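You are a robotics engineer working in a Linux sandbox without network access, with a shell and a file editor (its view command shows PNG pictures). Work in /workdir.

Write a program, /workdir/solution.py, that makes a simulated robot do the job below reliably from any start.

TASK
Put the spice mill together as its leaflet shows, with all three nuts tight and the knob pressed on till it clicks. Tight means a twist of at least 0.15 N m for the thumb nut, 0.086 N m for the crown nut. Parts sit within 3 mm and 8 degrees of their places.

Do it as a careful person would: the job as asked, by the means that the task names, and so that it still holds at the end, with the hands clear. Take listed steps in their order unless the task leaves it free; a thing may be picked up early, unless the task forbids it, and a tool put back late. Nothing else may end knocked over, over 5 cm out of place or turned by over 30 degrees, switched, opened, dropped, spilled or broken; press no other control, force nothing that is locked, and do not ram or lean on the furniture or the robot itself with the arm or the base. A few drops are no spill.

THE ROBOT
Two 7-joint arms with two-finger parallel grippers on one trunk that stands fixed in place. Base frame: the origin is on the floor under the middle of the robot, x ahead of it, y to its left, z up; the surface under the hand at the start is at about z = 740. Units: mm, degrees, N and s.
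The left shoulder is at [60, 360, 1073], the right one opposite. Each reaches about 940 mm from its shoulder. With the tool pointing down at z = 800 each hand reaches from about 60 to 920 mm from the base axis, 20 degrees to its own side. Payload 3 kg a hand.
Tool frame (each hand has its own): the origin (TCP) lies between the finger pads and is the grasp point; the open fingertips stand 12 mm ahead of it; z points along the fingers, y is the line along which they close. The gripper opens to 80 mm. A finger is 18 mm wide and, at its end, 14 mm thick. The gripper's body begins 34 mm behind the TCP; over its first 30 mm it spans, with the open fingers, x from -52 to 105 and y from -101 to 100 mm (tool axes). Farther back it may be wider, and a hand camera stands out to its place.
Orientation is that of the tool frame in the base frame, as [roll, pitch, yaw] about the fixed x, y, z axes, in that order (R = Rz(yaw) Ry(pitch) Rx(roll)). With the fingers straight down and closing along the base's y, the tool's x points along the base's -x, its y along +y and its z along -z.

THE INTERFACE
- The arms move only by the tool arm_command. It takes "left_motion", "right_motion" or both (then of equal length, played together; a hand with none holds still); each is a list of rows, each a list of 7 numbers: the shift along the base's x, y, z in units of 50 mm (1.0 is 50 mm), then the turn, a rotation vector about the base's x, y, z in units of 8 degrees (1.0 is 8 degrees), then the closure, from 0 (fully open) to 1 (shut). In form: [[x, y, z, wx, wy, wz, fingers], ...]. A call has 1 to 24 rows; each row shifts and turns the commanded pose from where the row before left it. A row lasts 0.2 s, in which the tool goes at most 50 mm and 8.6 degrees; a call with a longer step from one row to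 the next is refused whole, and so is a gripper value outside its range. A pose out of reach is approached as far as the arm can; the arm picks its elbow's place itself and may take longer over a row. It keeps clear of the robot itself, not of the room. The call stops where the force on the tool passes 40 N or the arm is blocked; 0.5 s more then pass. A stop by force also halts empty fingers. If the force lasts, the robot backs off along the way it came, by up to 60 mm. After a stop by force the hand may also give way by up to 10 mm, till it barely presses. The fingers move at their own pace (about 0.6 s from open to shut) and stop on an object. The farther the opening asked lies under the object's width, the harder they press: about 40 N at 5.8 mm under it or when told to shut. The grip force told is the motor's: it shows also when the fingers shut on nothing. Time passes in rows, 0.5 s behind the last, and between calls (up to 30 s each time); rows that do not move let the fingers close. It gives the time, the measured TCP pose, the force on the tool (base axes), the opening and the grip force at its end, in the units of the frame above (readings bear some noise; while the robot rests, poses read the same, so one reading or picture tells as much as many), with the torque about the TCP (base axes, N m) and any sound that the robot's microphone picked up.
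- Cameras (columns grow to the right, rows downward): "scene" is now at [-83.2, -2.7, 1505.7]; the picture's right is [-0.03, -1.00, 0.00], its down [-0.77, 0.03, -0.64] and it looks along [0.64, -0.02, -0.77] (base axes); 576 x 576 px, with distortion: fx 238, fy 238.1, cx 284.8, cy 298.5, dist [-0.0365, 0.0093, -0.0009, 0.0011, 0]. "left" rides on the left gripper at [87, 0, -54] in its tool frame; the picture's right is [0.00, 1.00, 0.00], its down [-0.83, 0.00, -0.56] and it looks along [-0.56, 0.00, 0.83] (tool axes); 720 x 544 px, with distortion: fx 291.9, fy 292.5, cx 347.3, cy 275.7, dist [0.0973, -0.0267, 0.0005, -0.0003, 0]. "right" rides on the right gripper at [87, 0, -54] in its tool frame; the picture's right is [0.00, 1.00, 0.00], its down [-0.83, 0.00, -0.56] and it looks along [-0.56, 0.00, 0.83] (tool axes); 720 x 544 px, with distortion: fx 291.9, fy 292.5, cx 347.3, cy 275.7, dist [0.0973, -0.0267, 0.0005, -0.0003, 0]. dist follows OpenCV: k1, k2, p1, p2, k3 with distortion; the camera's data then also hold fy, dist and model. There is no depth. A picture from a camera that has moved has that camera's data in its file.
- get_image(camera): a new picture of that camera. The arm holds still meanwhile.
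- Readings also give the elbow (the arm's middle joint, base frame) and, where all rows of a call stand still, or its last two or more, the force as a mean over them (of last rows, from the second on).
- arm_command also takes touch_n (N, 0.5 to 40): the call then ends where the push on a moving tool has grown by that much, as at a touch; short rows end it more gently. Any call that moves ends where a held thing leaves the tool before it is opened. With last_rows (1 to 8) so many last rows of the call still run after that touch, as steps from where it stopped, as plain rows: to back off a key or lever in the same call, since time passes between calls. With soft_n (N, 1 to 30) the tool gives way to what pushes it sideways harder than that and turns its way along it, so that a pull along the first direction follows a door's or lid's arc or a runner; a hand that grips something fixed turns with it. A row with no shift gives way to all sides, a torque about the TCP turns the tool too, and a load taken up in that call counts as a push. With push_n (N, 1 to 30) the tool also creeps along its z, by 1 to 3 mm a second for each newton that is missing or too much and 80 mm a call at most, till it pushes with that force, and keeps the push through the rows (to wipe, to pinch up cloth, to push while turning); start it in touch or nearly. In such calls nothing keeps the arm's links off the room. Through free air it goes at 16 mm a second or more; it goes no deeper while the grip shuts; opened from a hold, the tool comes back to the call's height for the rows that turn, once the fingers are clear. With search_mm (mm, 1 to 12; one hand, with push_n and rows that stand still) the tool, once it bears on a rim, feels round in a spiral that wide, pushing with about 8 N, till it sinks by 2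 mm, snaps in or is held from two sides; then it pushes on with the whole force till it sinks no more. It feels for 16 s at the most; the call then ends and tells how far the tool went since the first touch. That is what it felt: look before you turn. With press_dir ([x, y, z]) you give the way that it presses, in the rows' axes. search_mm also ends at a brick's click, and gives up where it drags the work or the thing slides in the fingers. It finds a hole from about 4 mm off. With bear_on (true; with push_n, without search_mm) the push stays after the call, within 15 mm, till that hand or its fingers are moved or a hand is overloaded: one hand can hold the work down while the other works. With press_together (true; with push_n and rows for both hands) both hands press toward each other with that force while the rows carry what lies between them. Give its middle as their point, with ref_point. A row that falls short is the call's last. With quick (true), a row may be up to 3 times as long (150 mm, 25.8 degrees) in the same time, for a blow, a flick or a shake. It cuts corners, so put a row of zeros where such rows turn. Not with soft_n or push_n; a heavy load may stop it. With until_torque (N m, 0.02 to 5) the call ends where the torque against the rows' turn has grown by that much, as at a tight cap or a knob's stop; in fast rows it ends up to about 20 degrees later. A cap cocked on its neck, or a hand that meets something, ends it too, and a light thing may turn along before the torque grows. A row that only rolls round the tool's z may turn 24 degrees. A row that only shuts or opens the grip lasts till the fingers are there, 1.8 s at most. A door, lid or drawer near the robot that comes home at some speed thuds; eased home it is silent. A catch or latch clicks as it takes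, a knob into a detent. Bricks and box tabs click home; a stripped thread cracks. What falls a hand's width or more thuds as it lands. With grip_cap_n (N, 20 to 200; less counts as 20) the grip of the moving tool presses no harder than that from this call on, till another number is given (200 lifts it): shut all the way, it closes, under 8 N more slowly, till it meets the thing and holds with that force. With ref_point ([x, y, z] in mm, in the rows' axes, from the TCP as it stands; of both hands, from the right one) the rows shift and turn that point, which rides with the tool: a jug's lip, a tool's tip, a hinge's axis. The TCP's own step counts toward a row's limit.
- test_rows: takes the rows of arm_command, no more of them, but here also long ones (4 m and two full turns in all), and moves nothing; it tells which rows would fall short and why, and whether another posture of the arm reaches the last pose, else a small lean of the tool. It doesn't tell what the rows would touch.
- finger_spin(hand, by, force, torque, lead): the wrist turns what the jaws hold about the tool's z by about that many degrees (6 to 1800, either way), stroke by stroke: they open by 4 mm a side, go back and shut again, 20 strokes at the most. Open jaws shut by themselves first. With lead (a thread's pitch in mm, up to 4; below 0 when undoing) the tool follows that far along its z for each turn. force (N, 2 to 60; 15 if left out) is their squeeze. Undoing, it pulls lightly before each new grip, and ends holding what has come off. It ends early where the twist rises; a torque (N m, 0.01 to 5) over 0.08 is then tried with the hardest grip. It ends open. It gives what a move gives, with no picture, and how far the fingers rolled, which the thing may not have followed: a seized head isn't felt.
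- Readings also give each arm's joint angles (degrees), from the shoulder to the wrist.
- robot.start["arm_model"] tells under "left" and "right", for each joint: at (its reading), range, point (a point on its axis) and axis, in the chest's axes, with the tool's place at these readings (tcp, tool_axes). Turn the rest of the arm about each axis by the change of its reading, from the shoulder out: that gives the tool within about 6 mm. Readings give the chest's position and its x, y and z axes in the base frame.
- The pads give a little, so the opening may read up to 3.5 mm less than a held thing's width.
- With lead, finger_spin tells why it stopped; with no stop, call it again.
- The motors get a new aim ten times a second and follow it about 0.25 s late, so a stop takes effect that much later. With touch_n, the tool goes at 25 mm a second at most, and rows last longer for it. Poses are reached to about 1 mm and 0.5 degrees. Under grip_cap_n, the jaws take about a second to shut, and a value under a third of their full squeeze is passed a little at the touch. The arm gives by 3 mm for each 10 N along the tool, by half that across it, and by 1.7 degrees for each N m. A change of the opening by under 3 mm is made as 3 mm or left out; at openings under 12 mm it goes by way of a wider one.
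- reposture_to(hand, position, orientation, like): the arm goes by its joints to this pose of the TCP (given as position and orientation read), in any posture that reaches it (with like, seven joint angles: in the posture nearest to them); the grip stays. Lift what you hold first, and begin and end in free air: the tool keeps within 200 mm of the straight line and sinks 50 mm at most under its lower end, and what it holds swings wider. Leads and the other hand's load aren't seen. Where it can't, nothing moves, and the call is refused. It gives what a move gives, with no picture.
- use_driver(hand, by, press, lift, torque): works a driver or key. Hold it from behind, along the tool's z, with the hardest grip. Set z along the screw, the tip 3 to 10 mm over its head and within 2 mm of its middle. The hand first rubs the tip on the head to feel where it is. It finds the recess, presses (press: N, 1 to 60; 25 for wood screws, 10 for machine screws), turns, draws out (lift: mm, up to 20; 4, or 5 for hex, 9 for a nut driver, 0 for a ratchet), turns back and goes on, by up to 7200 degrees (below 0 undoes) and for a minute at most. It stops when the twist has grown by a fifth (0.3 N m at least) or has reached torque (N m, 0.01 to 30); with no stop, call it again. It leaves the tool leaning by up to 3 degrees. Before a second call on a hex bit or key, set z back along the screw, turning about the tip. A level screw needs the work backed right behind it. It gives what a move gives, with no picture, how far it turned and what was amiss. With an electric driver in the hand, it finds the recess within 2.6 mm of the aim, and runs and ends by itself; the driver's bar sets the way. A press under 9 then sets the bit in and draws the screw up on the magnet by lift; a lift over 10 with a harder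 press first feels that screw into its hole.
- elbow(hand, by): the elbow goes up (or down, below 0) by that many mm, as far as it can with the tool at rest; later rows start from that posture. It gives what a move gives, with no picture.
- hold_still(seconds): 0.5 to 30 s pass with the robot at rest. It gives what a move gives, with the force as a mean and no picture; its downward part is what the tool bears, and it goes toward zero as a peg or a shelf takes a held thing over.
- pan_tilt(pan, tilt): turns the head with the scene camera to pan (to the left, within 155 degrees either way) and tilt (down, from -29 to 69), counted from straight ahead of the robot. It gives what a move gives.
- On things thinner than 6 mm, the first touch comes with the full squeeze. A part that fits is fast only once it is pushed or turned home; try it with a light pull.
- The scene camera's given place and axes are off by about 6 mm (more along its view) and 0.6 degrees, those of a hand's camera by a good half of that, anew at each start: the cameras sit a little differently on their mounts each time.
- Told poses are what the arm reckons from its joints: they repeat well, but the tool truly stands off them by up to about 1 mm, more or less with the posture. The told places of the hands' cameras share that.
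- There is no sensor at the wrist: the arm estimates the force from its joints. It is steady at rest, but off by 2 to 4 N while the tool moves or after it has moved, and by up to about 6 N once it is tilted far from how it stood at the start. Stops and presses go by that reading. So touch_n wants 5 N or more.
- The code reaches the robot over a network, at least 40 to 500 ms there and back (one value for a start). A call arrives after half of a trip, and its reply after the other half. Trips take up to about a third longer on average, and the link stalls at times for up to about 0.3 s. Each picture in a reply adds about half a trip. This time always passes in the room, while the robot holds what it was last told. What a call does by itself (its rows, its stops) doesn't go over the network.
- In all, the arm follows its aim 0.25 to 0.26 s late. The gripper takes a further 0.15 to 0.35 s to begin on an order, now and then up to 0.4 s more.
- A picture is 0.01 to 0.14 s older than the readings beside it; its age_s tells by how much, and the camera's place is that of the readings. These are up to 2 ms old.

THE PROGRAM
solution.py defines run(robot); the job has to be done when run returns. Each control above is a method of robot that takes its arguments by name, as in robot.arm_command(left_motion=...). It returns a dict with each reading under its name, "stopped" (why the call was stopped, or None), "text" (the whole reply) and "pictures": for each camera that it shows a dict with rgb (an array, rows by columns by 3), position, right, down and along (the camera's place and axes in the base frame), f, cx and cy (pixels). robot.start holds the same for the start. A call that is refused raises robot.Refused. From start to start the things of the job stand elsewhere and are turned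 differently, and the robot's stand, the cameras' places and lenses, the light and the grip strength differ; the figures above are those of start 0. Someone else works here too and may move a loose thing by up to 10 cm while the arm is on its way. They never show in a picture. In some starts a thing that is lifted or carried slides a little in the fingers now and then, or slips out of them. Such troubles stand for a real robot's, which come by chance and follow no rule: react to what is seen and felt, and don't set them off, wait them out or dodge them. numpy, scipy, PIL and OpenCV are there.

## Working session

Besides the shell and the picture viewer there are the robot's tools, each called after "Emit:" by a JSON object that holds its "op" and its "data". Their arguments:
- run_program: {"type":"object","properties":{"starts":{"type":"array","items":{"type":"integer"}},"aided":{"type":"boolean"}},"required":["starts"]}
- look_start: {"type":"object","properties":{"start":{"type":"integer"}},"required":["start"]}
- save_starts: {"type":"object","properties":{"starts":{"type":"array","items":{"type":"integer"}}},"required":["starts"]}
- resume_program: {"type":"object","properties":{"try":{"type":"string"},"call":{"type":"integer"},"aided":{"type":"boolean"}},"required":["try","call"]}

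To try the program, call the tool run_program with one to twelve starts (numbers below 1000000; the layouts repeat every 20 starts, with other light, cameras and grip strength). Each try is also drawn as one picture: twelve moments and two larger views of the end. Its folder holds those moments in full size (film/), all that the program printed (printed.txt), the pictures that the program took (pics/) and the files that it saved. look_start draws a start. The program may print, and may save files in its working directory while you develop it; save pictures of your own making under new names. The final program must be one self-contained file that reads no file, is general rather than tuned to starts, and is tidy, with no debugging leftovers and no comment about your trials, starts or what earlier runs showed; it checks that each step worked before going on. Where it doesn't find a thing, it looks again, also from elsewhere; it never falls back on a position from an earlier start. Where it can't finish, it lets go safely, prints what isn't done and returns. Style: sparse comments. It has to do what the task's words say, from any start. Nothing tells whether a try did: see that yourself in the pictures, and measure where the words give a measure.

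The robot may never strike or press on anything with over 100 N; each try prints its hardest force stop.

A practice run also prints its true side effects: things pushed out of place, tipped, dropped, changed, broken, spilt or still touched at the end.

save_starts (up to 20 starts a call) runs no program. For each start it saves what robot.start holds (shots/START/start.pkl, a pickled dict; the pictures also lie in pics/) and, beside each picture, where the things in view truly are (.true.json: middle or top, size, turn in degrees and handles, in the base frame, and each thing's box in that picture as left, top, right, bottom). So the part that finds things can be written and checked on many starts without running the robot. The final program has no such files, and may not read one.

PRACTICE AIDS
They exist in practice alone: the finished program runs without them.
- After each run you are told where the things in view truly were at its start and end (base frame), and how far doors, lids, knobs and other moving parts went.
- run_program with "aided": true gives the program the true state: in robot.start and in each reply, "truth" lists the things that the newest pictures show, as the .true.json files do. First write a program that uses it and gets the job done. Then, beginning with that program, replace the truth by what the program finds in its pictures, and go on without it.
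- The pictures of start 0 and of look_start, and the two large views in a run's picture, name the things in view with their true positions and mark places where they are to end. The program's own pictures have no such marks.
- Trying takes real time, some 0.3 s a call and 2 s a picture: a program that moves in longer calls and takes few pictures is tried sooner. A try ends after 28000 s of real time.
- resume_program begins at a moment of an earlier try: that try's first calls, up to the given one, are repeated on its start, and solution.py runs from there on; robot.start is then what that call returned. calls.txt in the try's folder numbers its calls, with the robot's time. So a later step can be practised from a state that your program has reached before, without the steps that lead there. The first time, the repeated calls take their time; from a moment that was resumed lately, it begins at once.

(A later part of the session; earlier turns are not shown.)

View /workdir/pics/a.png

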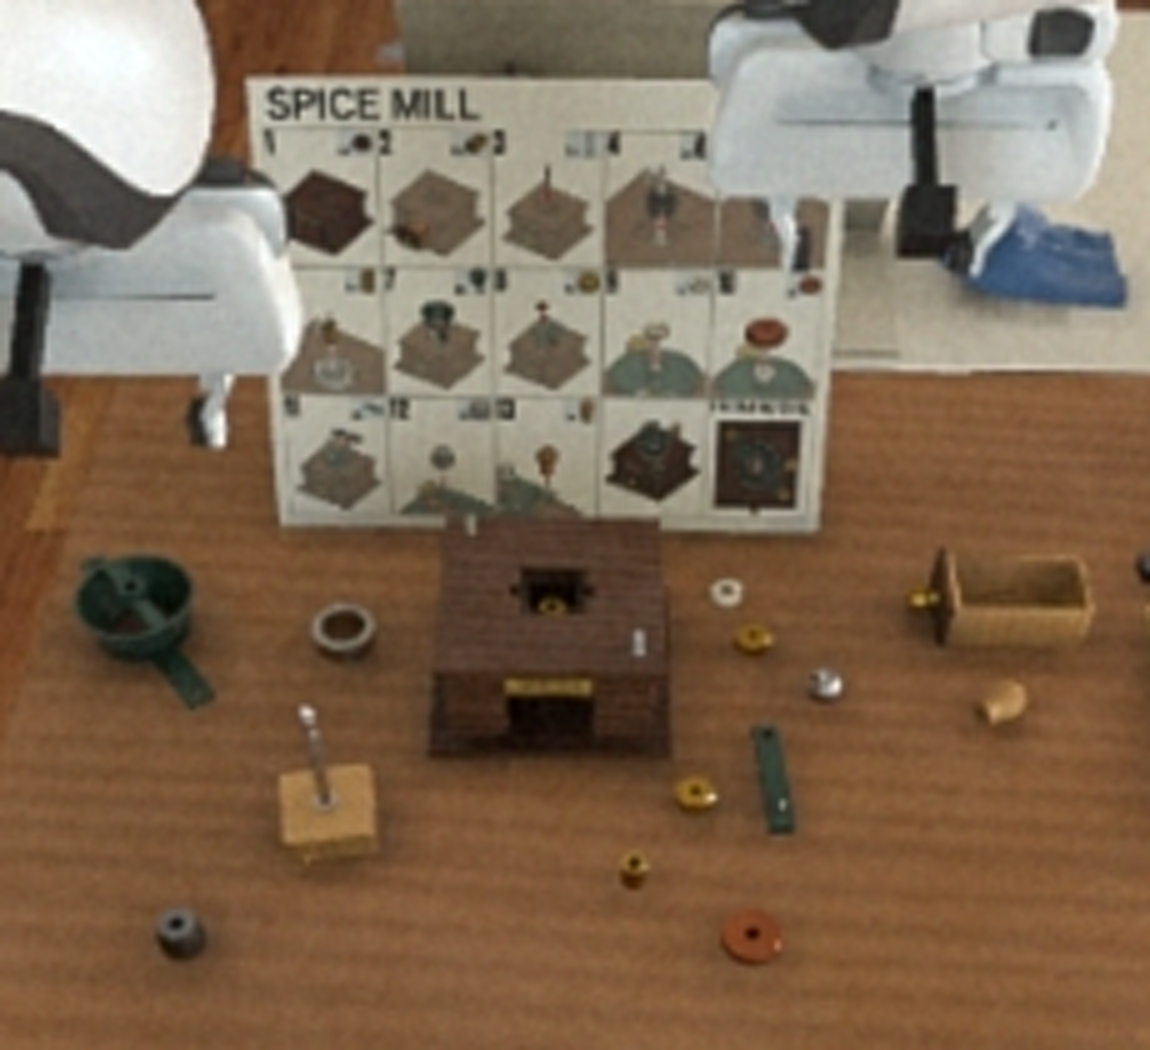

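View /workdir/pics/b.png

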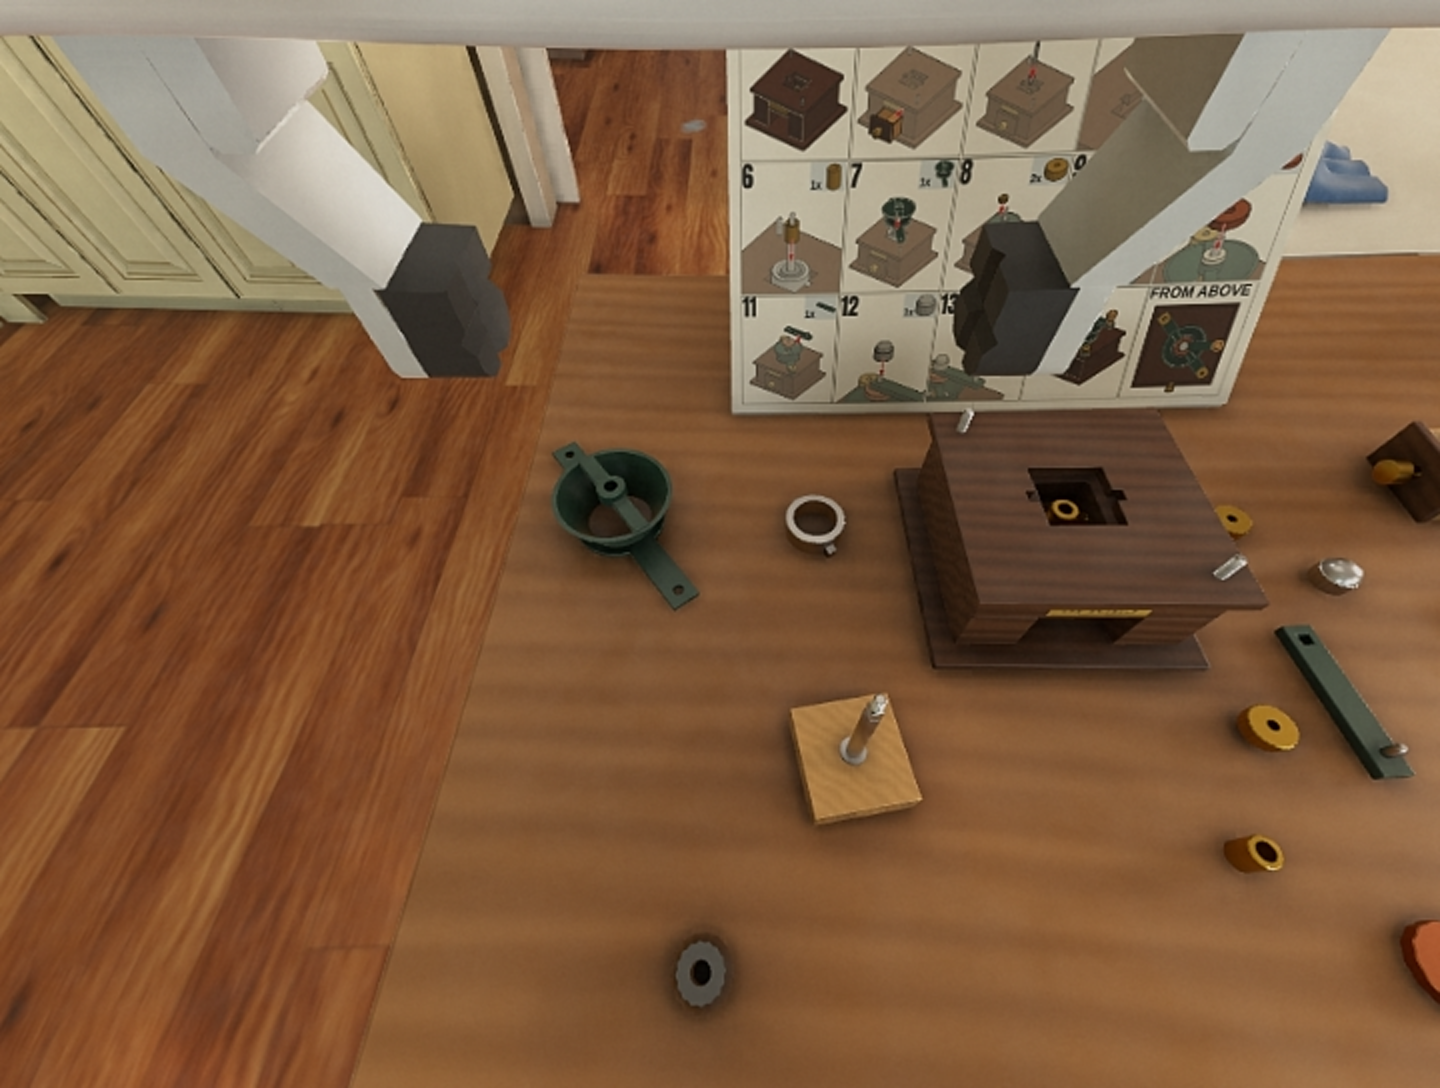

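```bash
mkdir -p /workdir/src; cd /workdir; cat > src/ex_base.py <<'E'
import numpy as np, cv2, time, pickle
from scipy.spatial.transform import Rotation as Rot

def rpy(o): return Rot.from_euler('xyz', o, degrees=True).as_matrix()
def rz(a): return Rot.from_euler('z', a, degrees=True).as_matrix()
def ry(a): return Rot.from_euler('y', a, degrees=True).as_matrix()
def rx(a): return Rot.from_euler('x', a, degrees=True).as_matrix()
DOWN=np.diag([-1.,1,-1])
def down(yaw=0,pitch=0): return rz(yaw)@ry(-pitch)@DOWN
CAM=np.array([87,0,-54.]); ALONG=np.array([-.5619,0,.8272])
class B:
    def __init__(s,robot):
        s.r=robot; s.last=robot.start; s.g={'left':0.,'right':0.}; s.n=0
    def pose(s,h): return np.array(s.last[h+'_position']),rpy(s.last[h+'_orientation'])
    def cmd(s,h,rows,**k):
        s.last=s.r.arm_command(**{h+'_motion':[[float(x) for x in r] for r in rows]},**k); return s.last
    def go(s,h,p=None,R=None,g=None,step=45,ang=8,**k):
        p0,R0=s.pose(h)
        p=p0 if p is None else np.array(p,float); R=R0 if R is None else R
        if g is not None: s.g[h]=g
        d=p-p0; w=Rot.from_matrix(R@R0.T).as_rotvec(degrees=True)
        n=int(max(1,np.ceil(np.linalg.norm(d)/step),np.ceil(np.linalg.norm(w)/ang)))
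        row=list(d/n/50)+list(w/n/8)+[s.g[h]]
        while n>0:
            m=min(n,24); o=s.cmd(h,[row]*m,**k); n-=m
            if o['stopped']: break
        p1,R1=s.pose(h)
        print('go',h,np.round(p,1),'err',np.round(p1-p,1),np.round(Rot.from_matrix(R1@R.T).as_rotvec(degrees=True),1),'F',o[h+'_contact_force'],'w',o[h+'_grip_width'],o['stopped'],'t',o['time_s'],list(o.get('pictures',{})))
        return o
    def look(s,h,target,dist,R,name):
        c=np.array(target,float)-R@ALONG*dist
        s.go(h,c-R@CAM,R)
        return s.pic(h,name)
    def pic(s,h,name):
        o=s.r.get_image(camera=h); p=o['pictures'][h]
        pickle.dump(dict(p,truth=o.get('truth'),tcp=s.pose(h) if h!='scene' else None),open(name+'.pkl','wb'))
        cv2.imwrite(name+'.png',p['rgb'][...,::-1])
        return p
E
cat > src/ex1.py <<'E'
def run(robot):
    b=B(robot)
    print(robot.start['truth'])
    o=b.go('right',[550,-350,1060])
    print(o['text'])
    R=down(0,25)
    b.go('left',[650,150,1080],R)
    for i,(x,z) in enumerate([(915,945),(880,875),(850,815)]):
        for j,y in enumerate([170,40,-90] if i!=1 else [-90,40,170]):
            b.look('left',[x,y,z],150,R if i<2 else down(0,12),f'lf{i}{j}')
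    print(b.last['text'])
E
cat src/ex_base.py src/ex1.py > solution.py
```

```text
(no output)
```

Emit:
{"op": "run_program", "data": {"starts": [1], "aided": true}}

```text
start 1: the program ran to its end; ended at 18 s after 20 calls; force stops 0; side effects: none; picture: runs/003_start1/film.png
truly, at the start (base frame, mm): spice mill box middle [659.0, 31.0, 788.0], turned -90.0 degrees; mill drawer middle [722.0, -292.0, 760.0], turned 179.0 degrees; mill spindle middle [516.0, 177.0, 798.0], turned -80.0 degrees; cone burr middle [418.0, 260.0, 750.0], turned -86.0 degrees; ring burr middle [688.0, 185.0, 748.0], turned -155.0 degrees; brass spacer middle [472.0, -27.0, 750.0], turned -97.0 degrees; mill hopper middle [698.0, 337.0, 761.0], turned -98.0 degrees; nylon washer middle [744.0, -98.0, 742.0], turned 147.0 degrees; copper collar middle [427.0, -102.0, 744.0], turned -162.0 degrees; mill crank middle [559.0, -123.0, 750.0], turned -176.0 degrees; thumb nut middle [538.0, -68.0, 747.0], turned 145.0 degrees; thumb nut middle [686.0, -113.0, 747.0], turned 161.0 degrees; crown nut middle [643.0, -163.0, 749.0], turned 8.0 degrees; crank knob middle [623.0, -283.0, 753.0], turned 119.0 degrees; spindle block middle [516.0, 177.0, 751.0], turned -80.0 degrees; spice mill leaflet middle [909.0, 40.0, 873.0], turned -90.0 degrees
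truly, at the end (base frame, mm): spice mill box middle [659.0, 31.0, 788.0], turned -90.0 degrees; mill drawer middle [722.0, -292.0, 760.0], turned 179.0 degrees; mill spindle middle [516.0, 177.0, 798.0], turned -80.0 degrees; cone burr middle [418.0, 260.0, 750.0], turned -86.0 degrees; ring burr middle [688.0, 185.0, 748.0], turned -155.0 degrees; brass spacer middle [472.0, -27.0, 750.0], turned -97.0 degrees; nylon washer middle [744.0, -98.0, 742.0], turned 147.0 degrees; copper collar middle [427.0, -102.0, 744.0], turned -162.0 degrees; mill crank middle [559.0, -123.0, 750.0], turned -176.0 degrees; thumb nut middle [538.0, -68.0, 747.0], turned 145.0 degrees; thumb nut middle [686.0, -113.0, 747.0], turned 161.0 degrees; crown nut middle [643.0, -163.0, 749.0], turned 8.0 degrees; crank knob middle [623.0, -283.0, 753.0], turned 119.0 degrees; spice mill leaflet middle [909.0, 40.0, 873.0], turned -90.0 degrees; breakfast leaflet middle [1143.0, -50.0, 873.0], turned 90.0 degrees; orange dot key middle [620.0, -415.0, 749.0], turned -90.0 degrees
, -349.6, 1060.2]
right_orientation: [180.0, -0.1, -179.9]
right_contact_force: [-1.6, -1.3, -1.6]
right_ft_torque: [0.22, -0.01, 0.03]
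right_grip_width: 80.1
right_grip_force: 0.0
right_joint angles: [3.9, -8.8, -2.6, 130.3, -0.5, 58.5, 1.5]
right_elbow: [92.9, -362.0, 1398.1]
right joints allow a turn about the tool's z of: [120.0, -210.0]
chest position: [-0.0, -0.1, 1073.2]
chest axes: [[1.0, 0.0, 0.0], [0.0, 1.0, 0.0], [0.0, 0.0, 1.0]]
head pan, tilt: [0.8, 57.5]
go left [ 650.  150. 1080.] err [-0.5 -0.1  0.5] [-0.2  0.4  0.2] F [-0.6, -0.1, 0.1] w 80.1 None t 4.0 []
go left [ 887.8  170.  1009.7] err [ 0.2 -0.6  0.1] [ 0.3 -0.2  0. ] F [0.5, 0.0, 1.1] w 80.1 None t 5.9 []
go left [ 887.8   40.  1009.7] err [-1.3 27.  -0.7] [ 0.2 -0.2 -0.2] F [-0.1, 0.3, 0.3] w 80.1 None t 7.7 []
go left [ 887.8  -90.  1009.7] err [ -2.1 153.5  -0.4] [ 0.1 -0.3 -0.3] F [-0.8, 0.1, -1.3] w 80.1 None t 8.8 []
go left [852.8 -90.  939.7] err [ 26.4 135.1  60.1] [ 0.2 -0.3 -0.2] F [-0.2, 1.4, -1.2] w 80.1 None t 10.0 []
go left [852.8  40.  939.7] err [-0.   0.  -0.5] [-0.1 -0.2  0.2] F [-0.1, 0.7, 0.8] w 80.1 None t 11.6 []
go left [852.8 170.  939.7] err [0.1 0.9 0.6] [-0.5  0.2 -0. ] F [-0.3, -0.1, -0.5] w 80.1 None t 13.1 []
go left [838.1 170.  884.1] err [ 0.2 -0.9  0.1] [ 0.   0.1 -0.2] F [0.5, 0.4, -0.3] w 80.1 None t 14.5 []
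go left [838.1  40.  884.1] err [ 0.  -0.7  0.6] [ 0.1  0.1 -0.1] F [-0.7, 0.6, 0.4] w 80.1 None t 16.2 []
go left [838.1 -90.  884.1] err [-1.400e+00  1.183e+02  1.000e-01] [ 0.1 -0.   0. ] F [0.7, -0.4, 0.5] w 80.1 None t 17.5 []
time_s: 17.5
left_position: [836.7, 28.3, 884.2]
left_orientation: [179.9, 12.0, -180.0]
left_contact_force: [0.7, -0.4, 0.5]
left_ft_torque: [-0.03, 0.09, 0.0]
left_grip_width: 80.1
left_grip_force: 0.0
left_joint angles: [22.2, 75.1, 6.8, 27.7, -12.4, 66.7, 27.2]
left_elbow: [358.9, 227.9, 1075.1]
left hand out of reach, approached as far as the arm can: row 1 (row 1: the arm is stretched; short by 31.0 mm and 0.0 degrees)
right_position: [551.0, -349.2, 1060.3]
right_orientation: [180.0, -0.1, 180.0]
right_contact_force: [-0.4, -0.8, -0.8]
right_ft_torque: [0.19, 0.01, -0.06]
right_grip_width: 80.1
right_grip_force: 0.0
right_joint angles: [3.9, -8.8, -2.6, 130.4, -0.5, 58.5, 1.6]
right_elbow: [93.0, -361.9, 1398.1]
left joints allow a turn about the tool's z of: [240.0, -90.0]
chest position: [-0.0, 0.0, 1073.2]
chest axes: [[1.0, 0.0, 0.0], [0.0, 1.0, -0.0001], [0.0, 0.0001, 1.0]]
head pan, tilt: [0.8, 57.5]
```

```bash
cd /workdir/runs/003_start1; ls . pics film; cat calls.txt | head; python3 -c "
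import cv2,numpy as np
for n in ['lf00','lf11','lf12','lf20','lf21','lf02']:
    a=cv2.imread(n+'.png')[::-1,::-1]
    cv2.imwrite('/workdir/pics/'+n+'.png',cv2.resize(a,None,fx=2,fy=2,interpolation=cv2.INTER_CUBIC))
"; head -c 3000 printed.txt | tail -c 600
```

```text
.:
calls.txt
film
film.png
lf00.pkl
lf00.png
lf01.pkl
lf01.png
lf02.pkl
lf02.png
lf10.pkl
lf10.png
lf11.pkl
lf11.png
lf12.pkl
lf12.png
lf20.pkl
lf20.png
lf21.pkl
lf21.png
lf22.pkl
lf22.png
pics
printed.txt
solution.py

film:
00_0s.png
01_0s.png
02_6s.png
03_6s.png
04_6s.png
05_12s.png
06_12s.png
07_17s.png
08_17s.png
09_17s.png
10_18s.png
11_18s.png

pics:
000_left.json
000_left.png
000_right.json
000_right.png
000_scene.json
000_scene.png
005_left.json
005_left.png
007_left.json
007_left.png
009_left.json
009_left.png
011_left.json
011_left.png
014_left.json
014_left.png
016_left.json
016_left.png
018_left.json
018_left.png
020_left.json
020_left.png
023_left.json
023_left.png
1 2.6 s arm_command
2 4.0 s arm_command
3 5.9 s arm_command
4 6.0 s get_image
5 7.7 s arm_command
6 7.8 s get_image
7 8.8 s arm_command
8 8.9 s get_image
9 10.0 s arm_command
10 10.1 s get_image
n: [510.9, 239.9, 1057.2]
left_orientation: [180.0, -0.1, -179.9]
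left_contact_force: [-0.5, 0.9, -0.2]
left_ft_torque: [-0.17, 0.0, 0.03]
left_grip_width: 80.1
left_grip_force: 0.0
left_joint angles: [8.2, -13.0, 6.4, 135.1, 1.7, 57.8, 13.7]
left_elbow: [68.1, 349.9, 1398.9]
right_position: [551.1, -349.6, 1060.2]
right_orientation: [180.0, -0.1, -179.9]
right_contact_force: [-1.6, -1.3, -1.6]
right_ft_torque: [0.22, -0.01, 0.03]
right_grip_width: 80.1
right_grip_force: 0.0
right_joint angles: [3.9, -8.8, -2.6, 130.3, -0.5, 58.5, 1.5]
right_elbow: [92.9, -362.0, 1398.1]
right joints allow a t
```

View /workdir/pics/lf11.png

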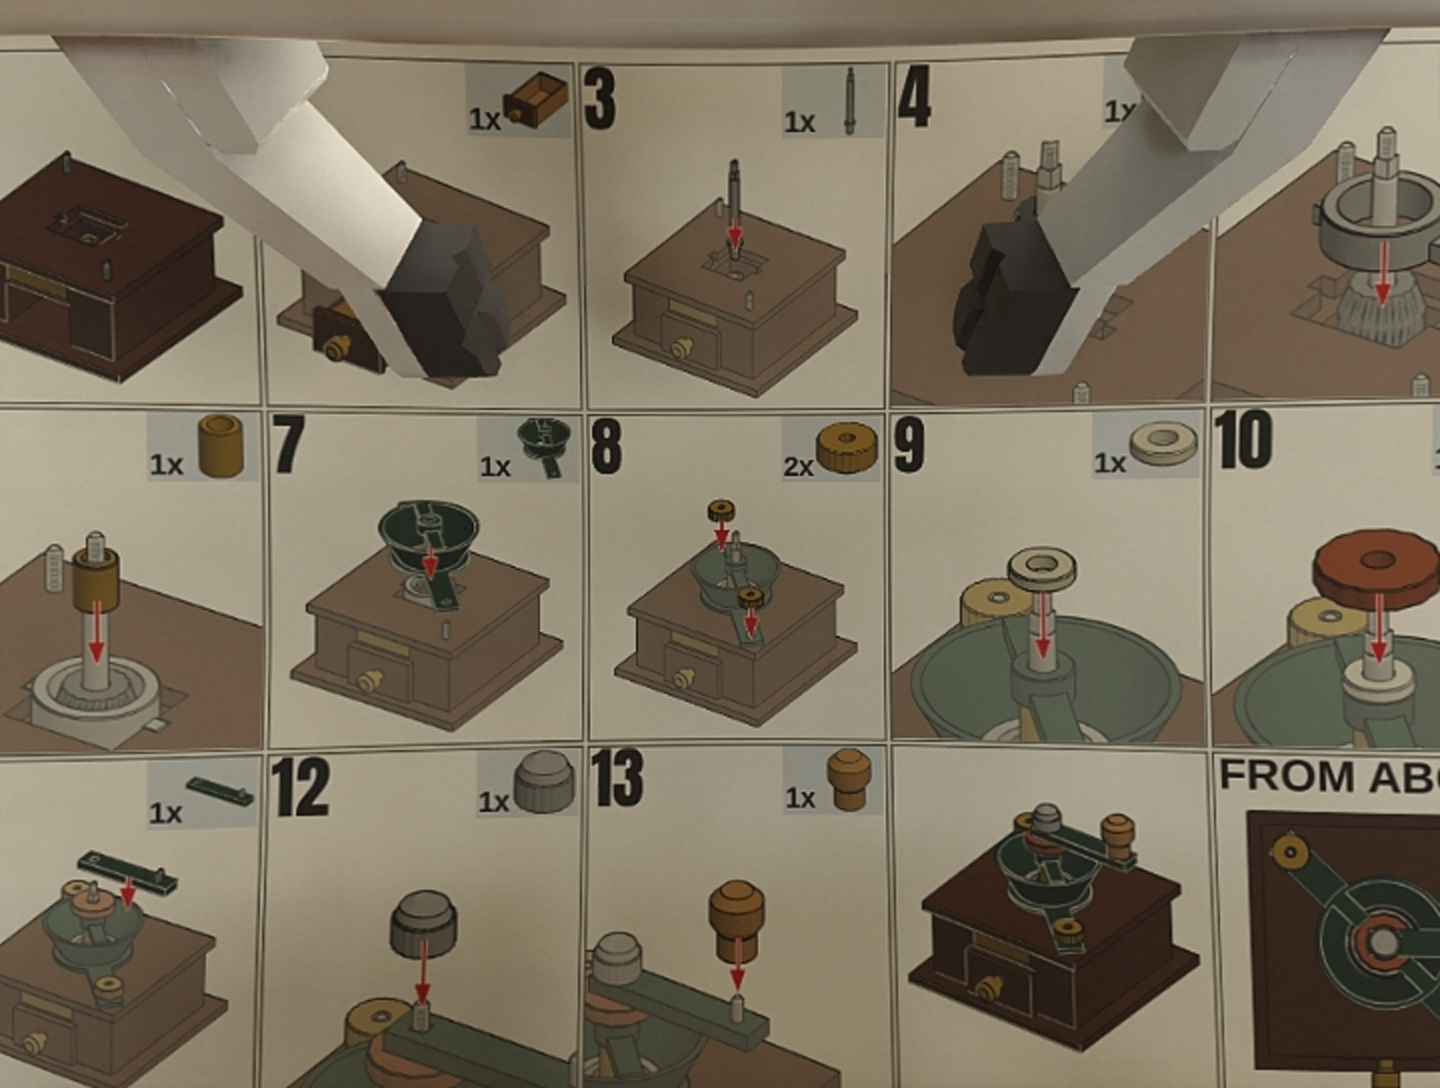

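View /workdir/pics/lf02.png

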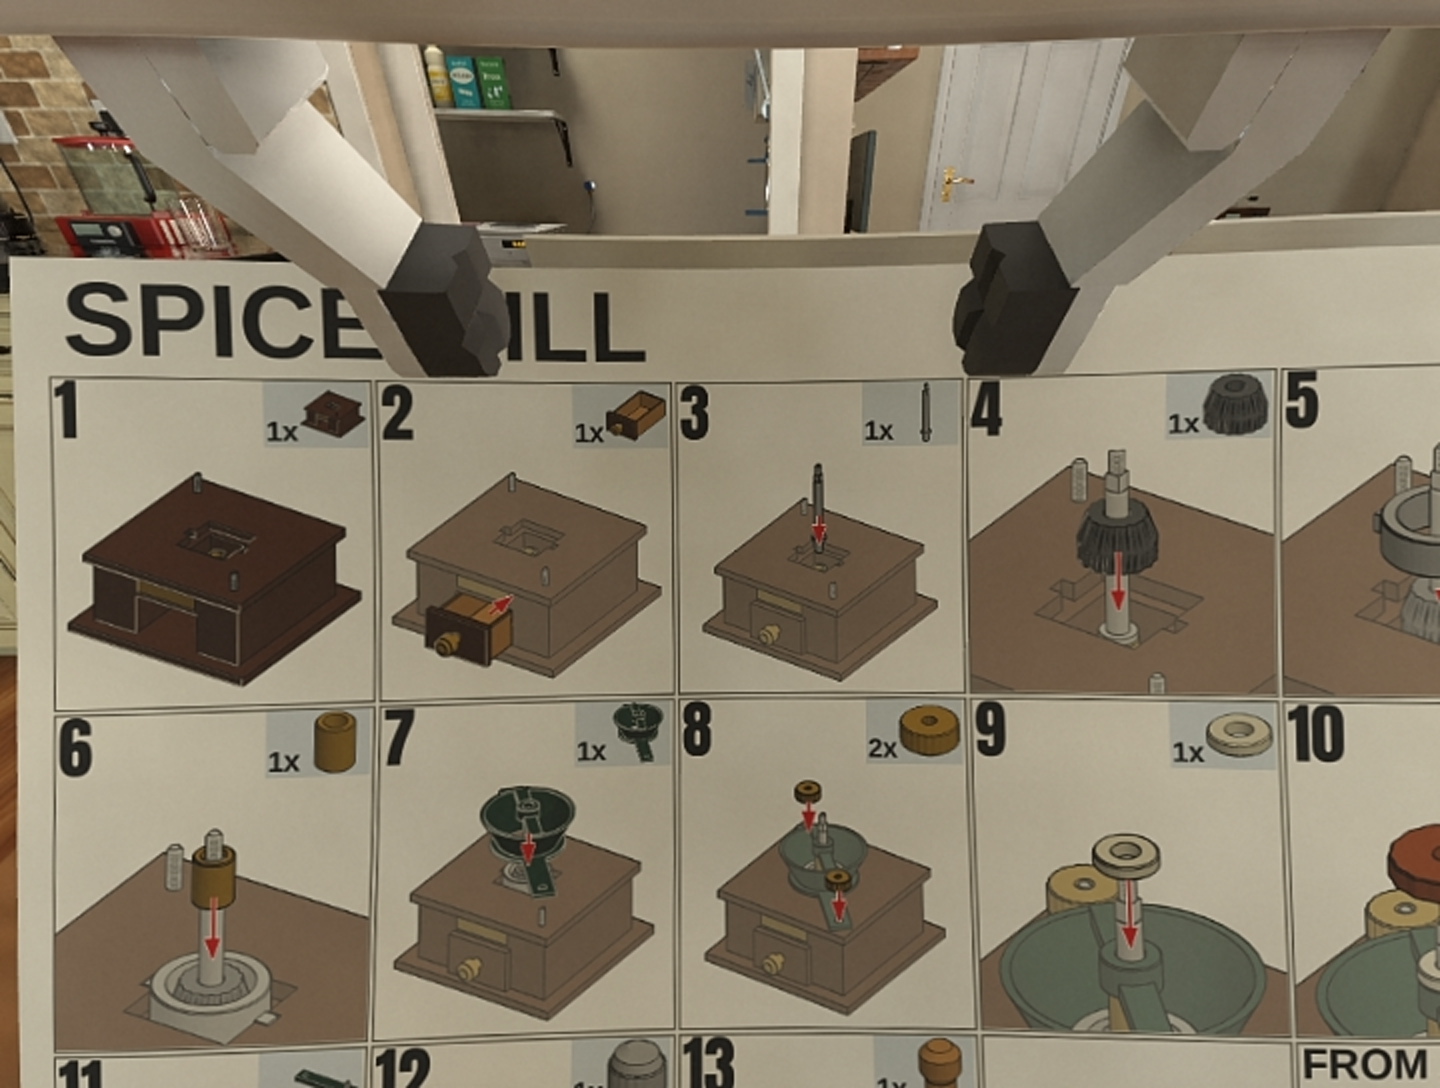

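```bash
cd /workdir/runs/003_start1; python3 -c "
import cv2,numpy as np
a=cv2.imread('lf22.png')[::-1,::-1]
cv2.imwrite('/workdir/pics/a.png',cv2.resize(a,None,fx=2,fy=2,interpolation=cv2.INTER_CUBIC))
"
```

```text
(no output)
```

View /workdir/pics/a.png

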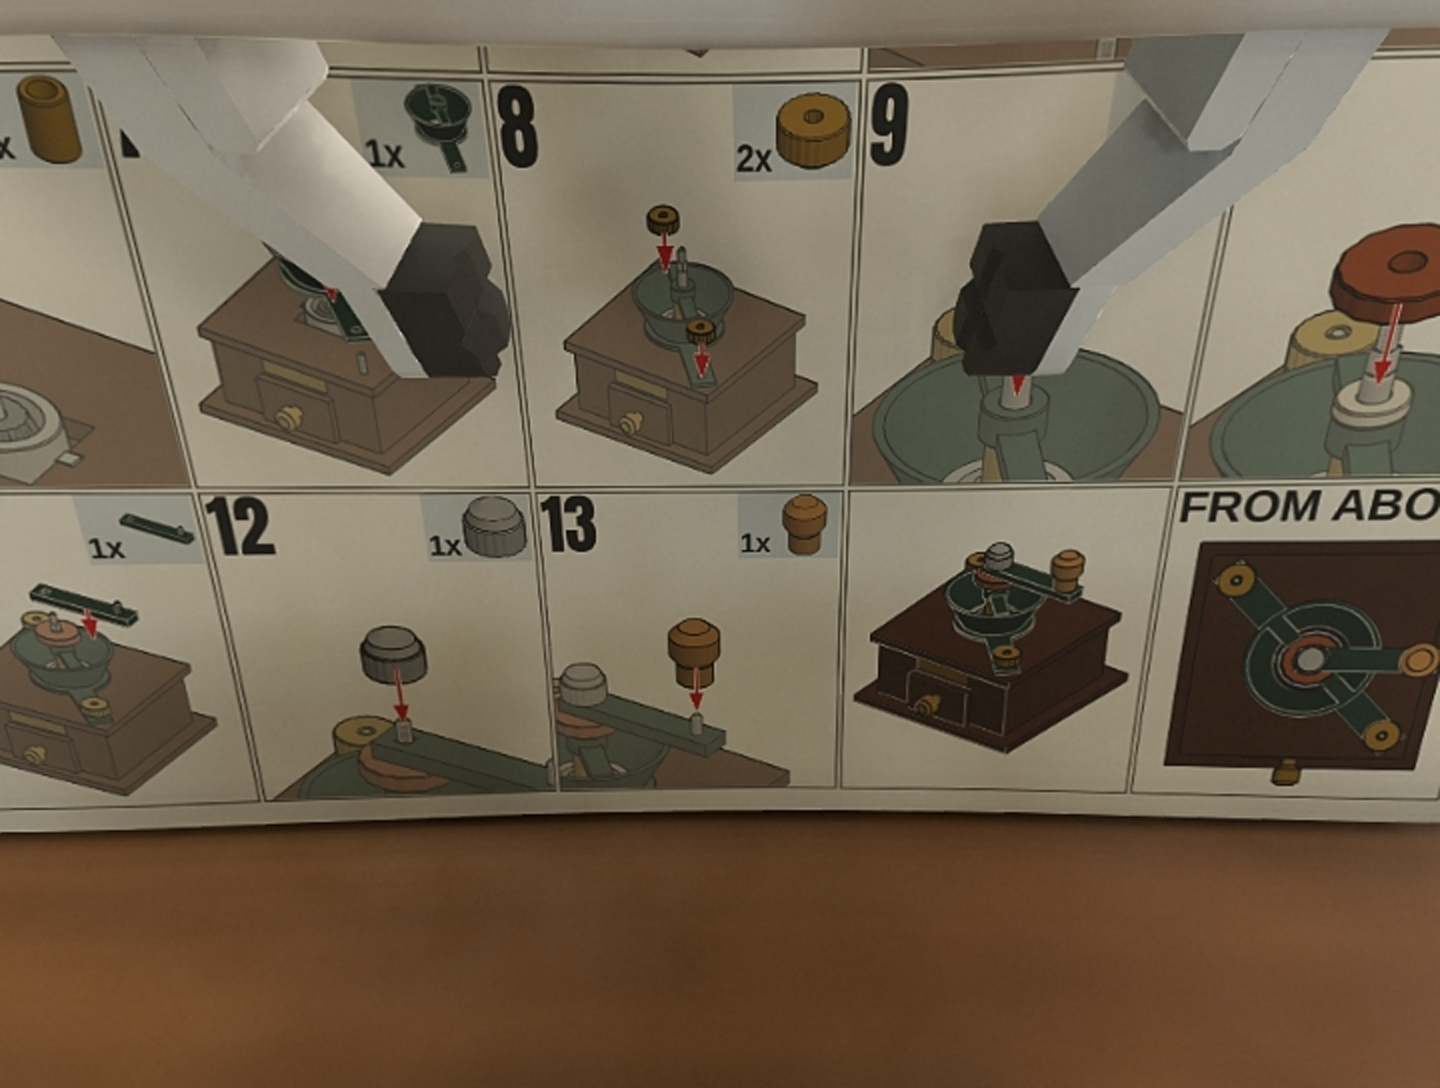

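```bash
cd /workdir; cat > geo.py <<'E'
import numpy as np, cv2, pickle, json
def project(c,P):
    P=np.asarray(P,float); d=P-c['position']
    z=d@c['along']; x=d@c['right']/z; y=d@c['down']/z
    k1,k2,p1,p2,k3=c['dist']; r2=x*x+y*y; q=1+k1*r2+k2*r2*r2+k3*r2**3
    xd=x*q+2*p1*x*y+p2*(r2+2*x*x); yd=y*q+p1*(r2+2*y*y)+2*p2*x*y
    return np.stack([c['f']*xd+c['cx'],c['fy']*yd+c['cy']],-1)
def ortho(c,x0,x1,y0,y1,z,s):
    xs=np.arange(x1,x0,-s); ys=np.arange(y1,y0,-s)
    X,Y=np.meshgrid(xs,ys,indexing='ij')
    uv=project(c,np.stack([X,Y,np.full_like(X,z,dtype=float)],-1)).astype(np.float32)
    return cv2.remap(c['rgb'],uv[...,0],uv[...,1],cv2.INTER_CUBIC)
E
python3 -c "
from geo import *
ims=[]
for s in range(20):
    st=pickle.load(open(f'shots/{s}/start.pkl','rb'))
    a=ortho(st['pictures']['scene'],280,1100,-560,560,745.,2.0)[...,::-1].copy()
    cv2.putText(a,str(s),(5,25),0,.8,(0,255,255),2)
    ims.append(a)
for k in range(2):
    L=ims[k*9:k*9+9] 
    cv2.imwrite(f'pics/m{k}.png',np.vstack([np.hstack(L[i*3:i*3+3]) for i in range(3)]))
"
```

```text
(no output)
```

View /workdir/pics/m0.png

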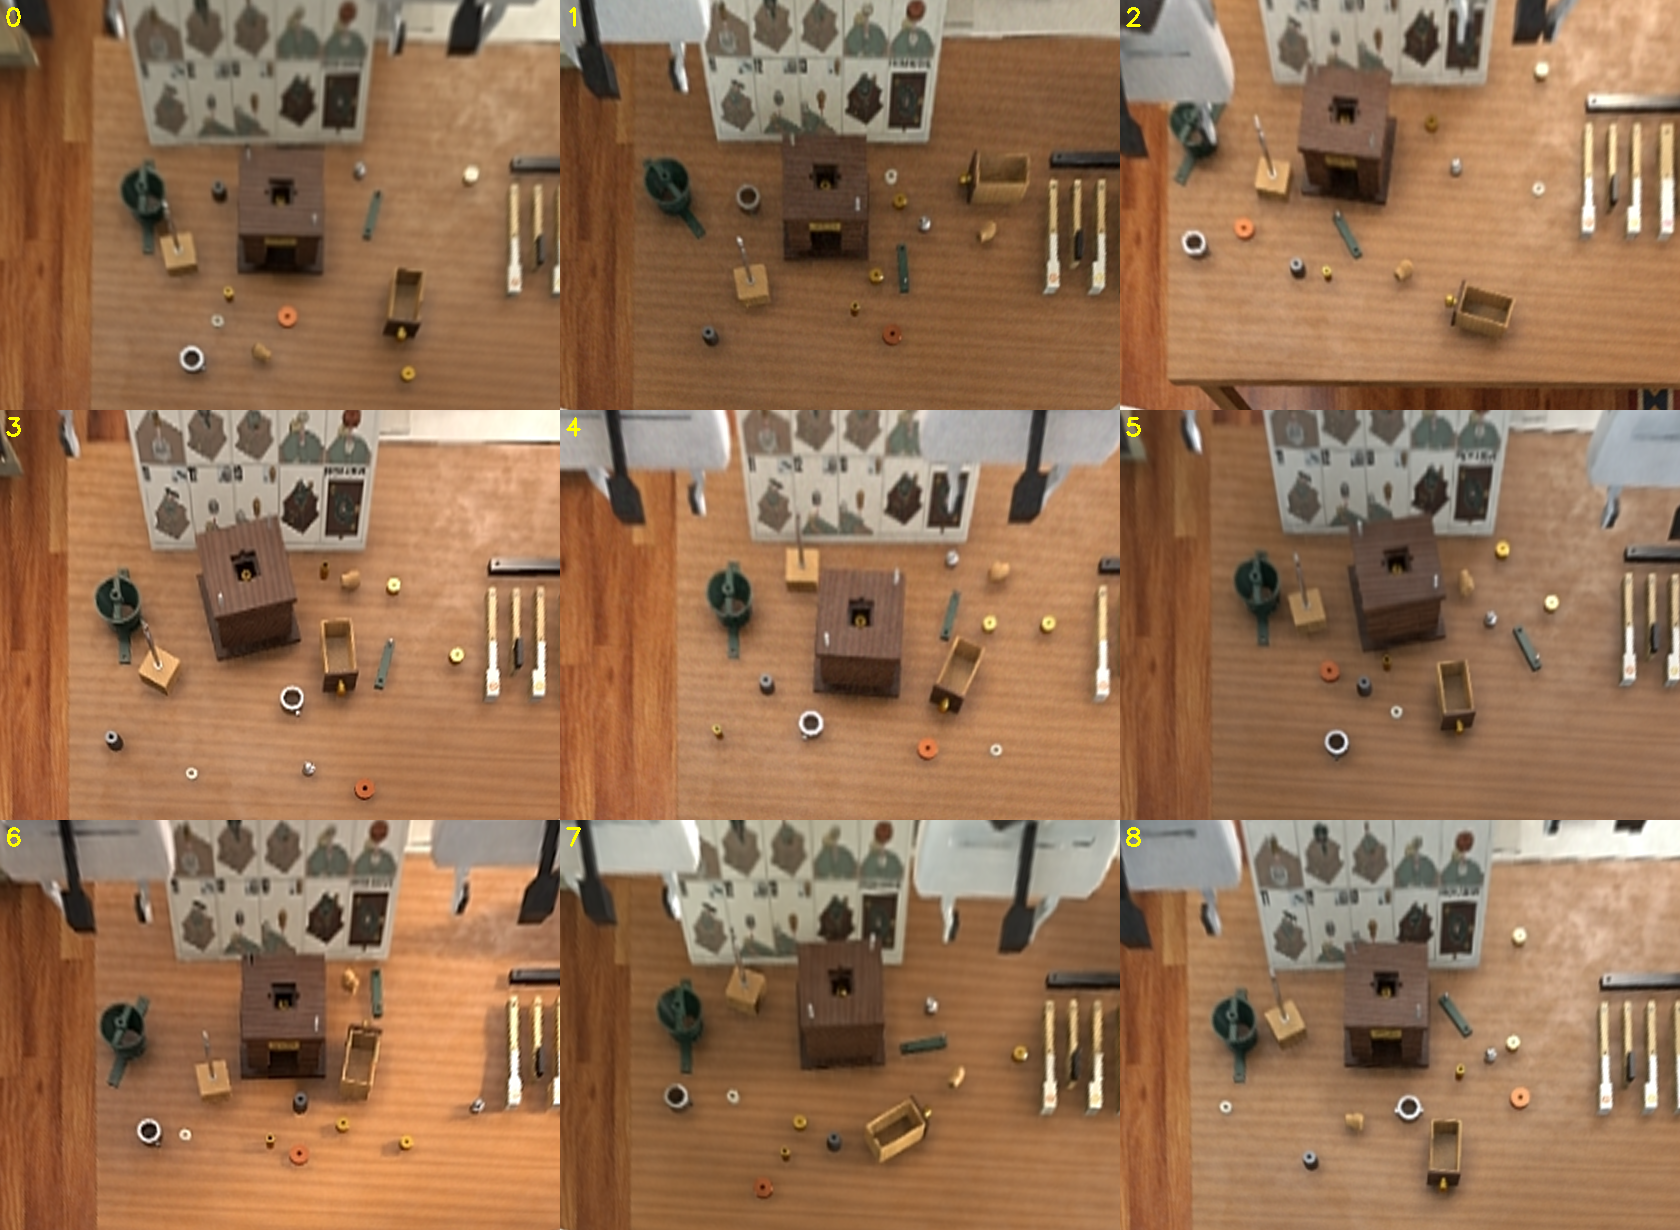

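View /workdir/pics/m1.png

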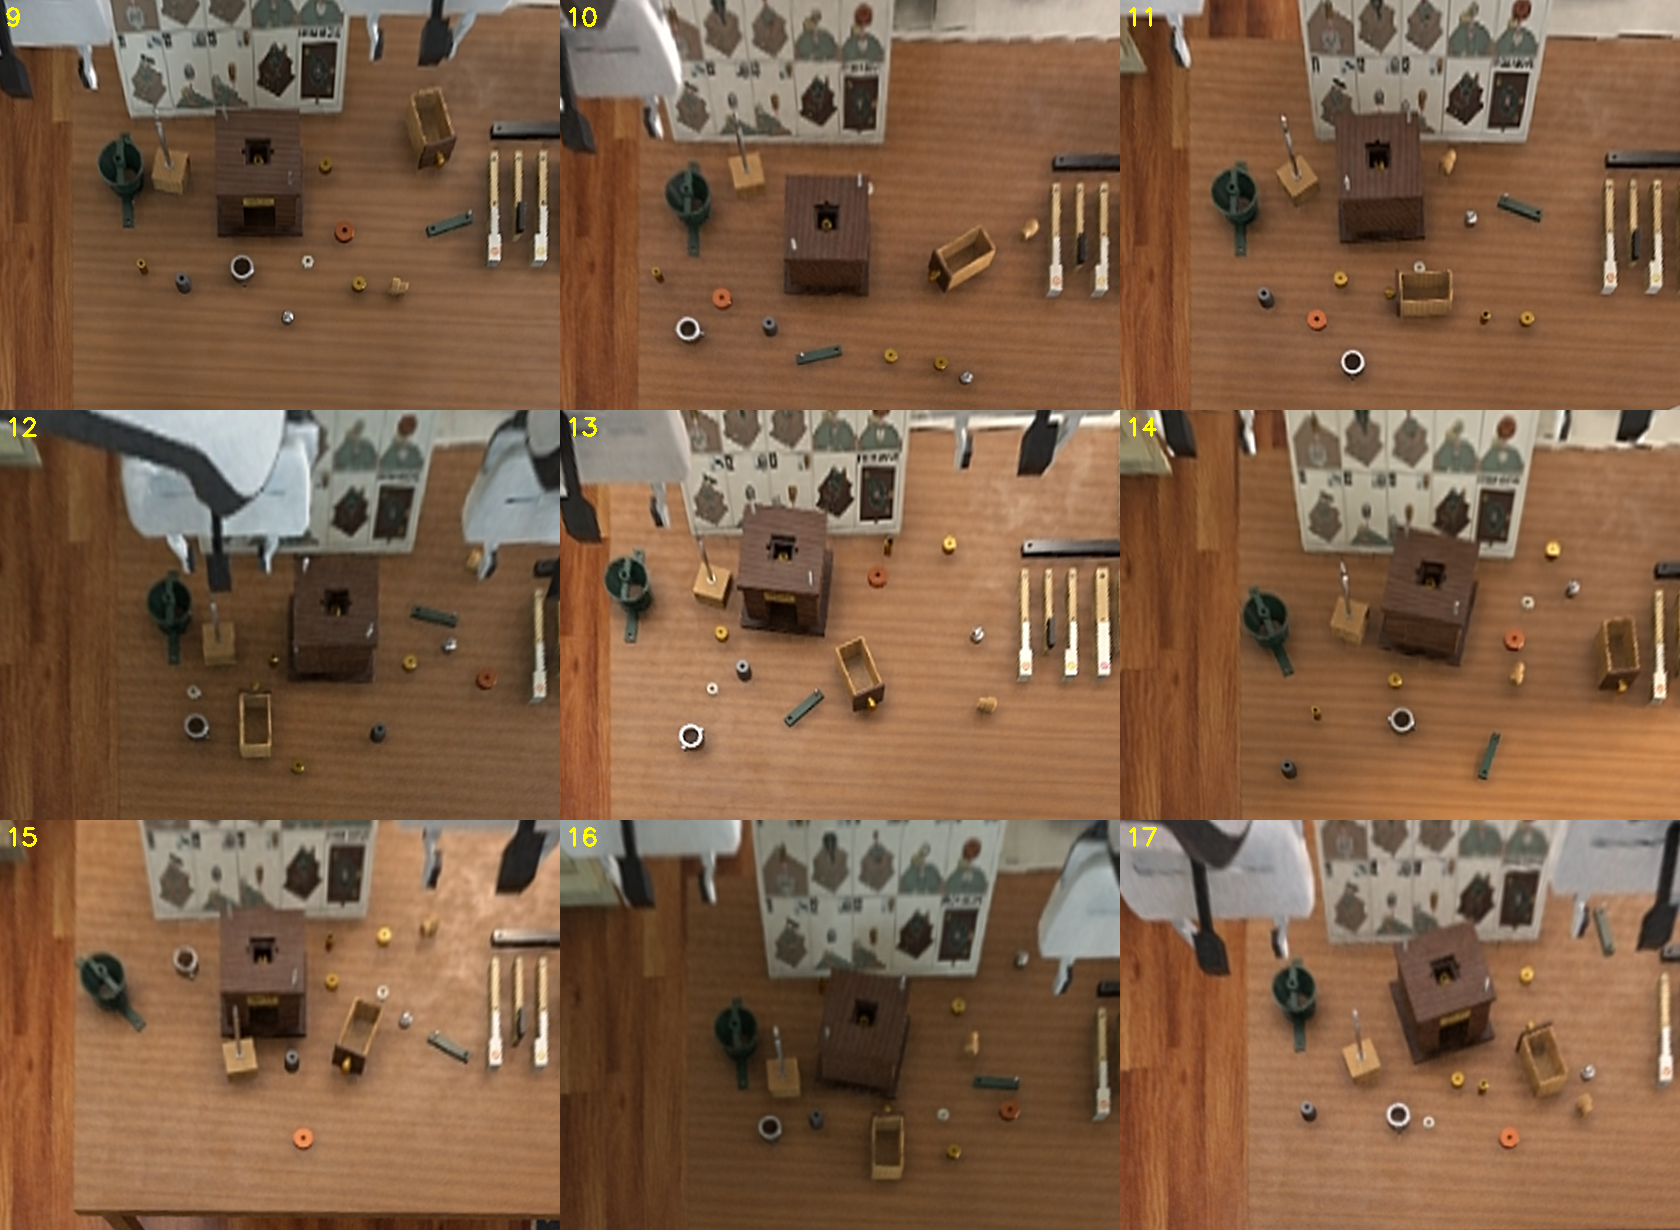

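```bash
cd /workdir; cat > src/ex2.py <<'E'
def run(robot):
    b=B(robot)
    T=robot.start['truth']
    b.go('right',[500,-450,1060])
    def shot(h,name,c,views):
        for i,(yaw,pitch,dist) in enumerate(views):
            R=down(yaw,pitch)
            p=np.array(c,float)-R@ALONG*dist-R@CAM
            q,_=b.pose(h)
            if i==0:
                b.go(h,[q[0],q[1],max(q[2],920)]); b.go(h,[p[0],p[1],max(p[2],920)],R)
            b.look(h,c,dist,R,f'{name}{i}')
    shot('left','box',[659,31,820],[(0,-34,150),(0,0,150),(-80,0,150),(60,0,150)])
    shot('left','boxf',[590,31,780],[(0,20,190)])
    shot('left','spin',[516,177,810],[(0,20,150),(60,20,150),(0,-34,170)])
    shot('left','cone',[418,260,750],[(0,-34,130),(0,0,110),(0,20,110)])
    shot('left','ring',[688,185,750],[(0,-34,200),(-90,0,120)])
    shot('left','hop',[698,337,760],[(0,-34,150),(0,0,140),(-60,10,150),(50,10,150)])
    b.go('left',[600,400,1000],down())
    shot('right','spac',[472,-27,750],[(0,-34,130),(0,0,110)])
    shot('right','col',[427,-102,750],[(0,-34,130),(0,0,110)])
    shot('right','crank',[559,-123,750],[(0,-34,130),(0,0,110),(80,10,120)])
    shot('right','crown',[643,-163,750],[(0,-34,140),(0,0,120)])
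    shot('right','wash',[744,-120,750],[(0,0,130)])
    shot('right','knob',[623,-283,750],[(0,-34,140),(0,0,120),(-60,10,130)])
    shot('right','draw',[722,-292,760],[(0,-34,160),(0,10,150),(-80,0,170),(80,0,170)])
E
cat src/ex_base.py src/ex2.py > solution.py
```

```text
(no output)
```

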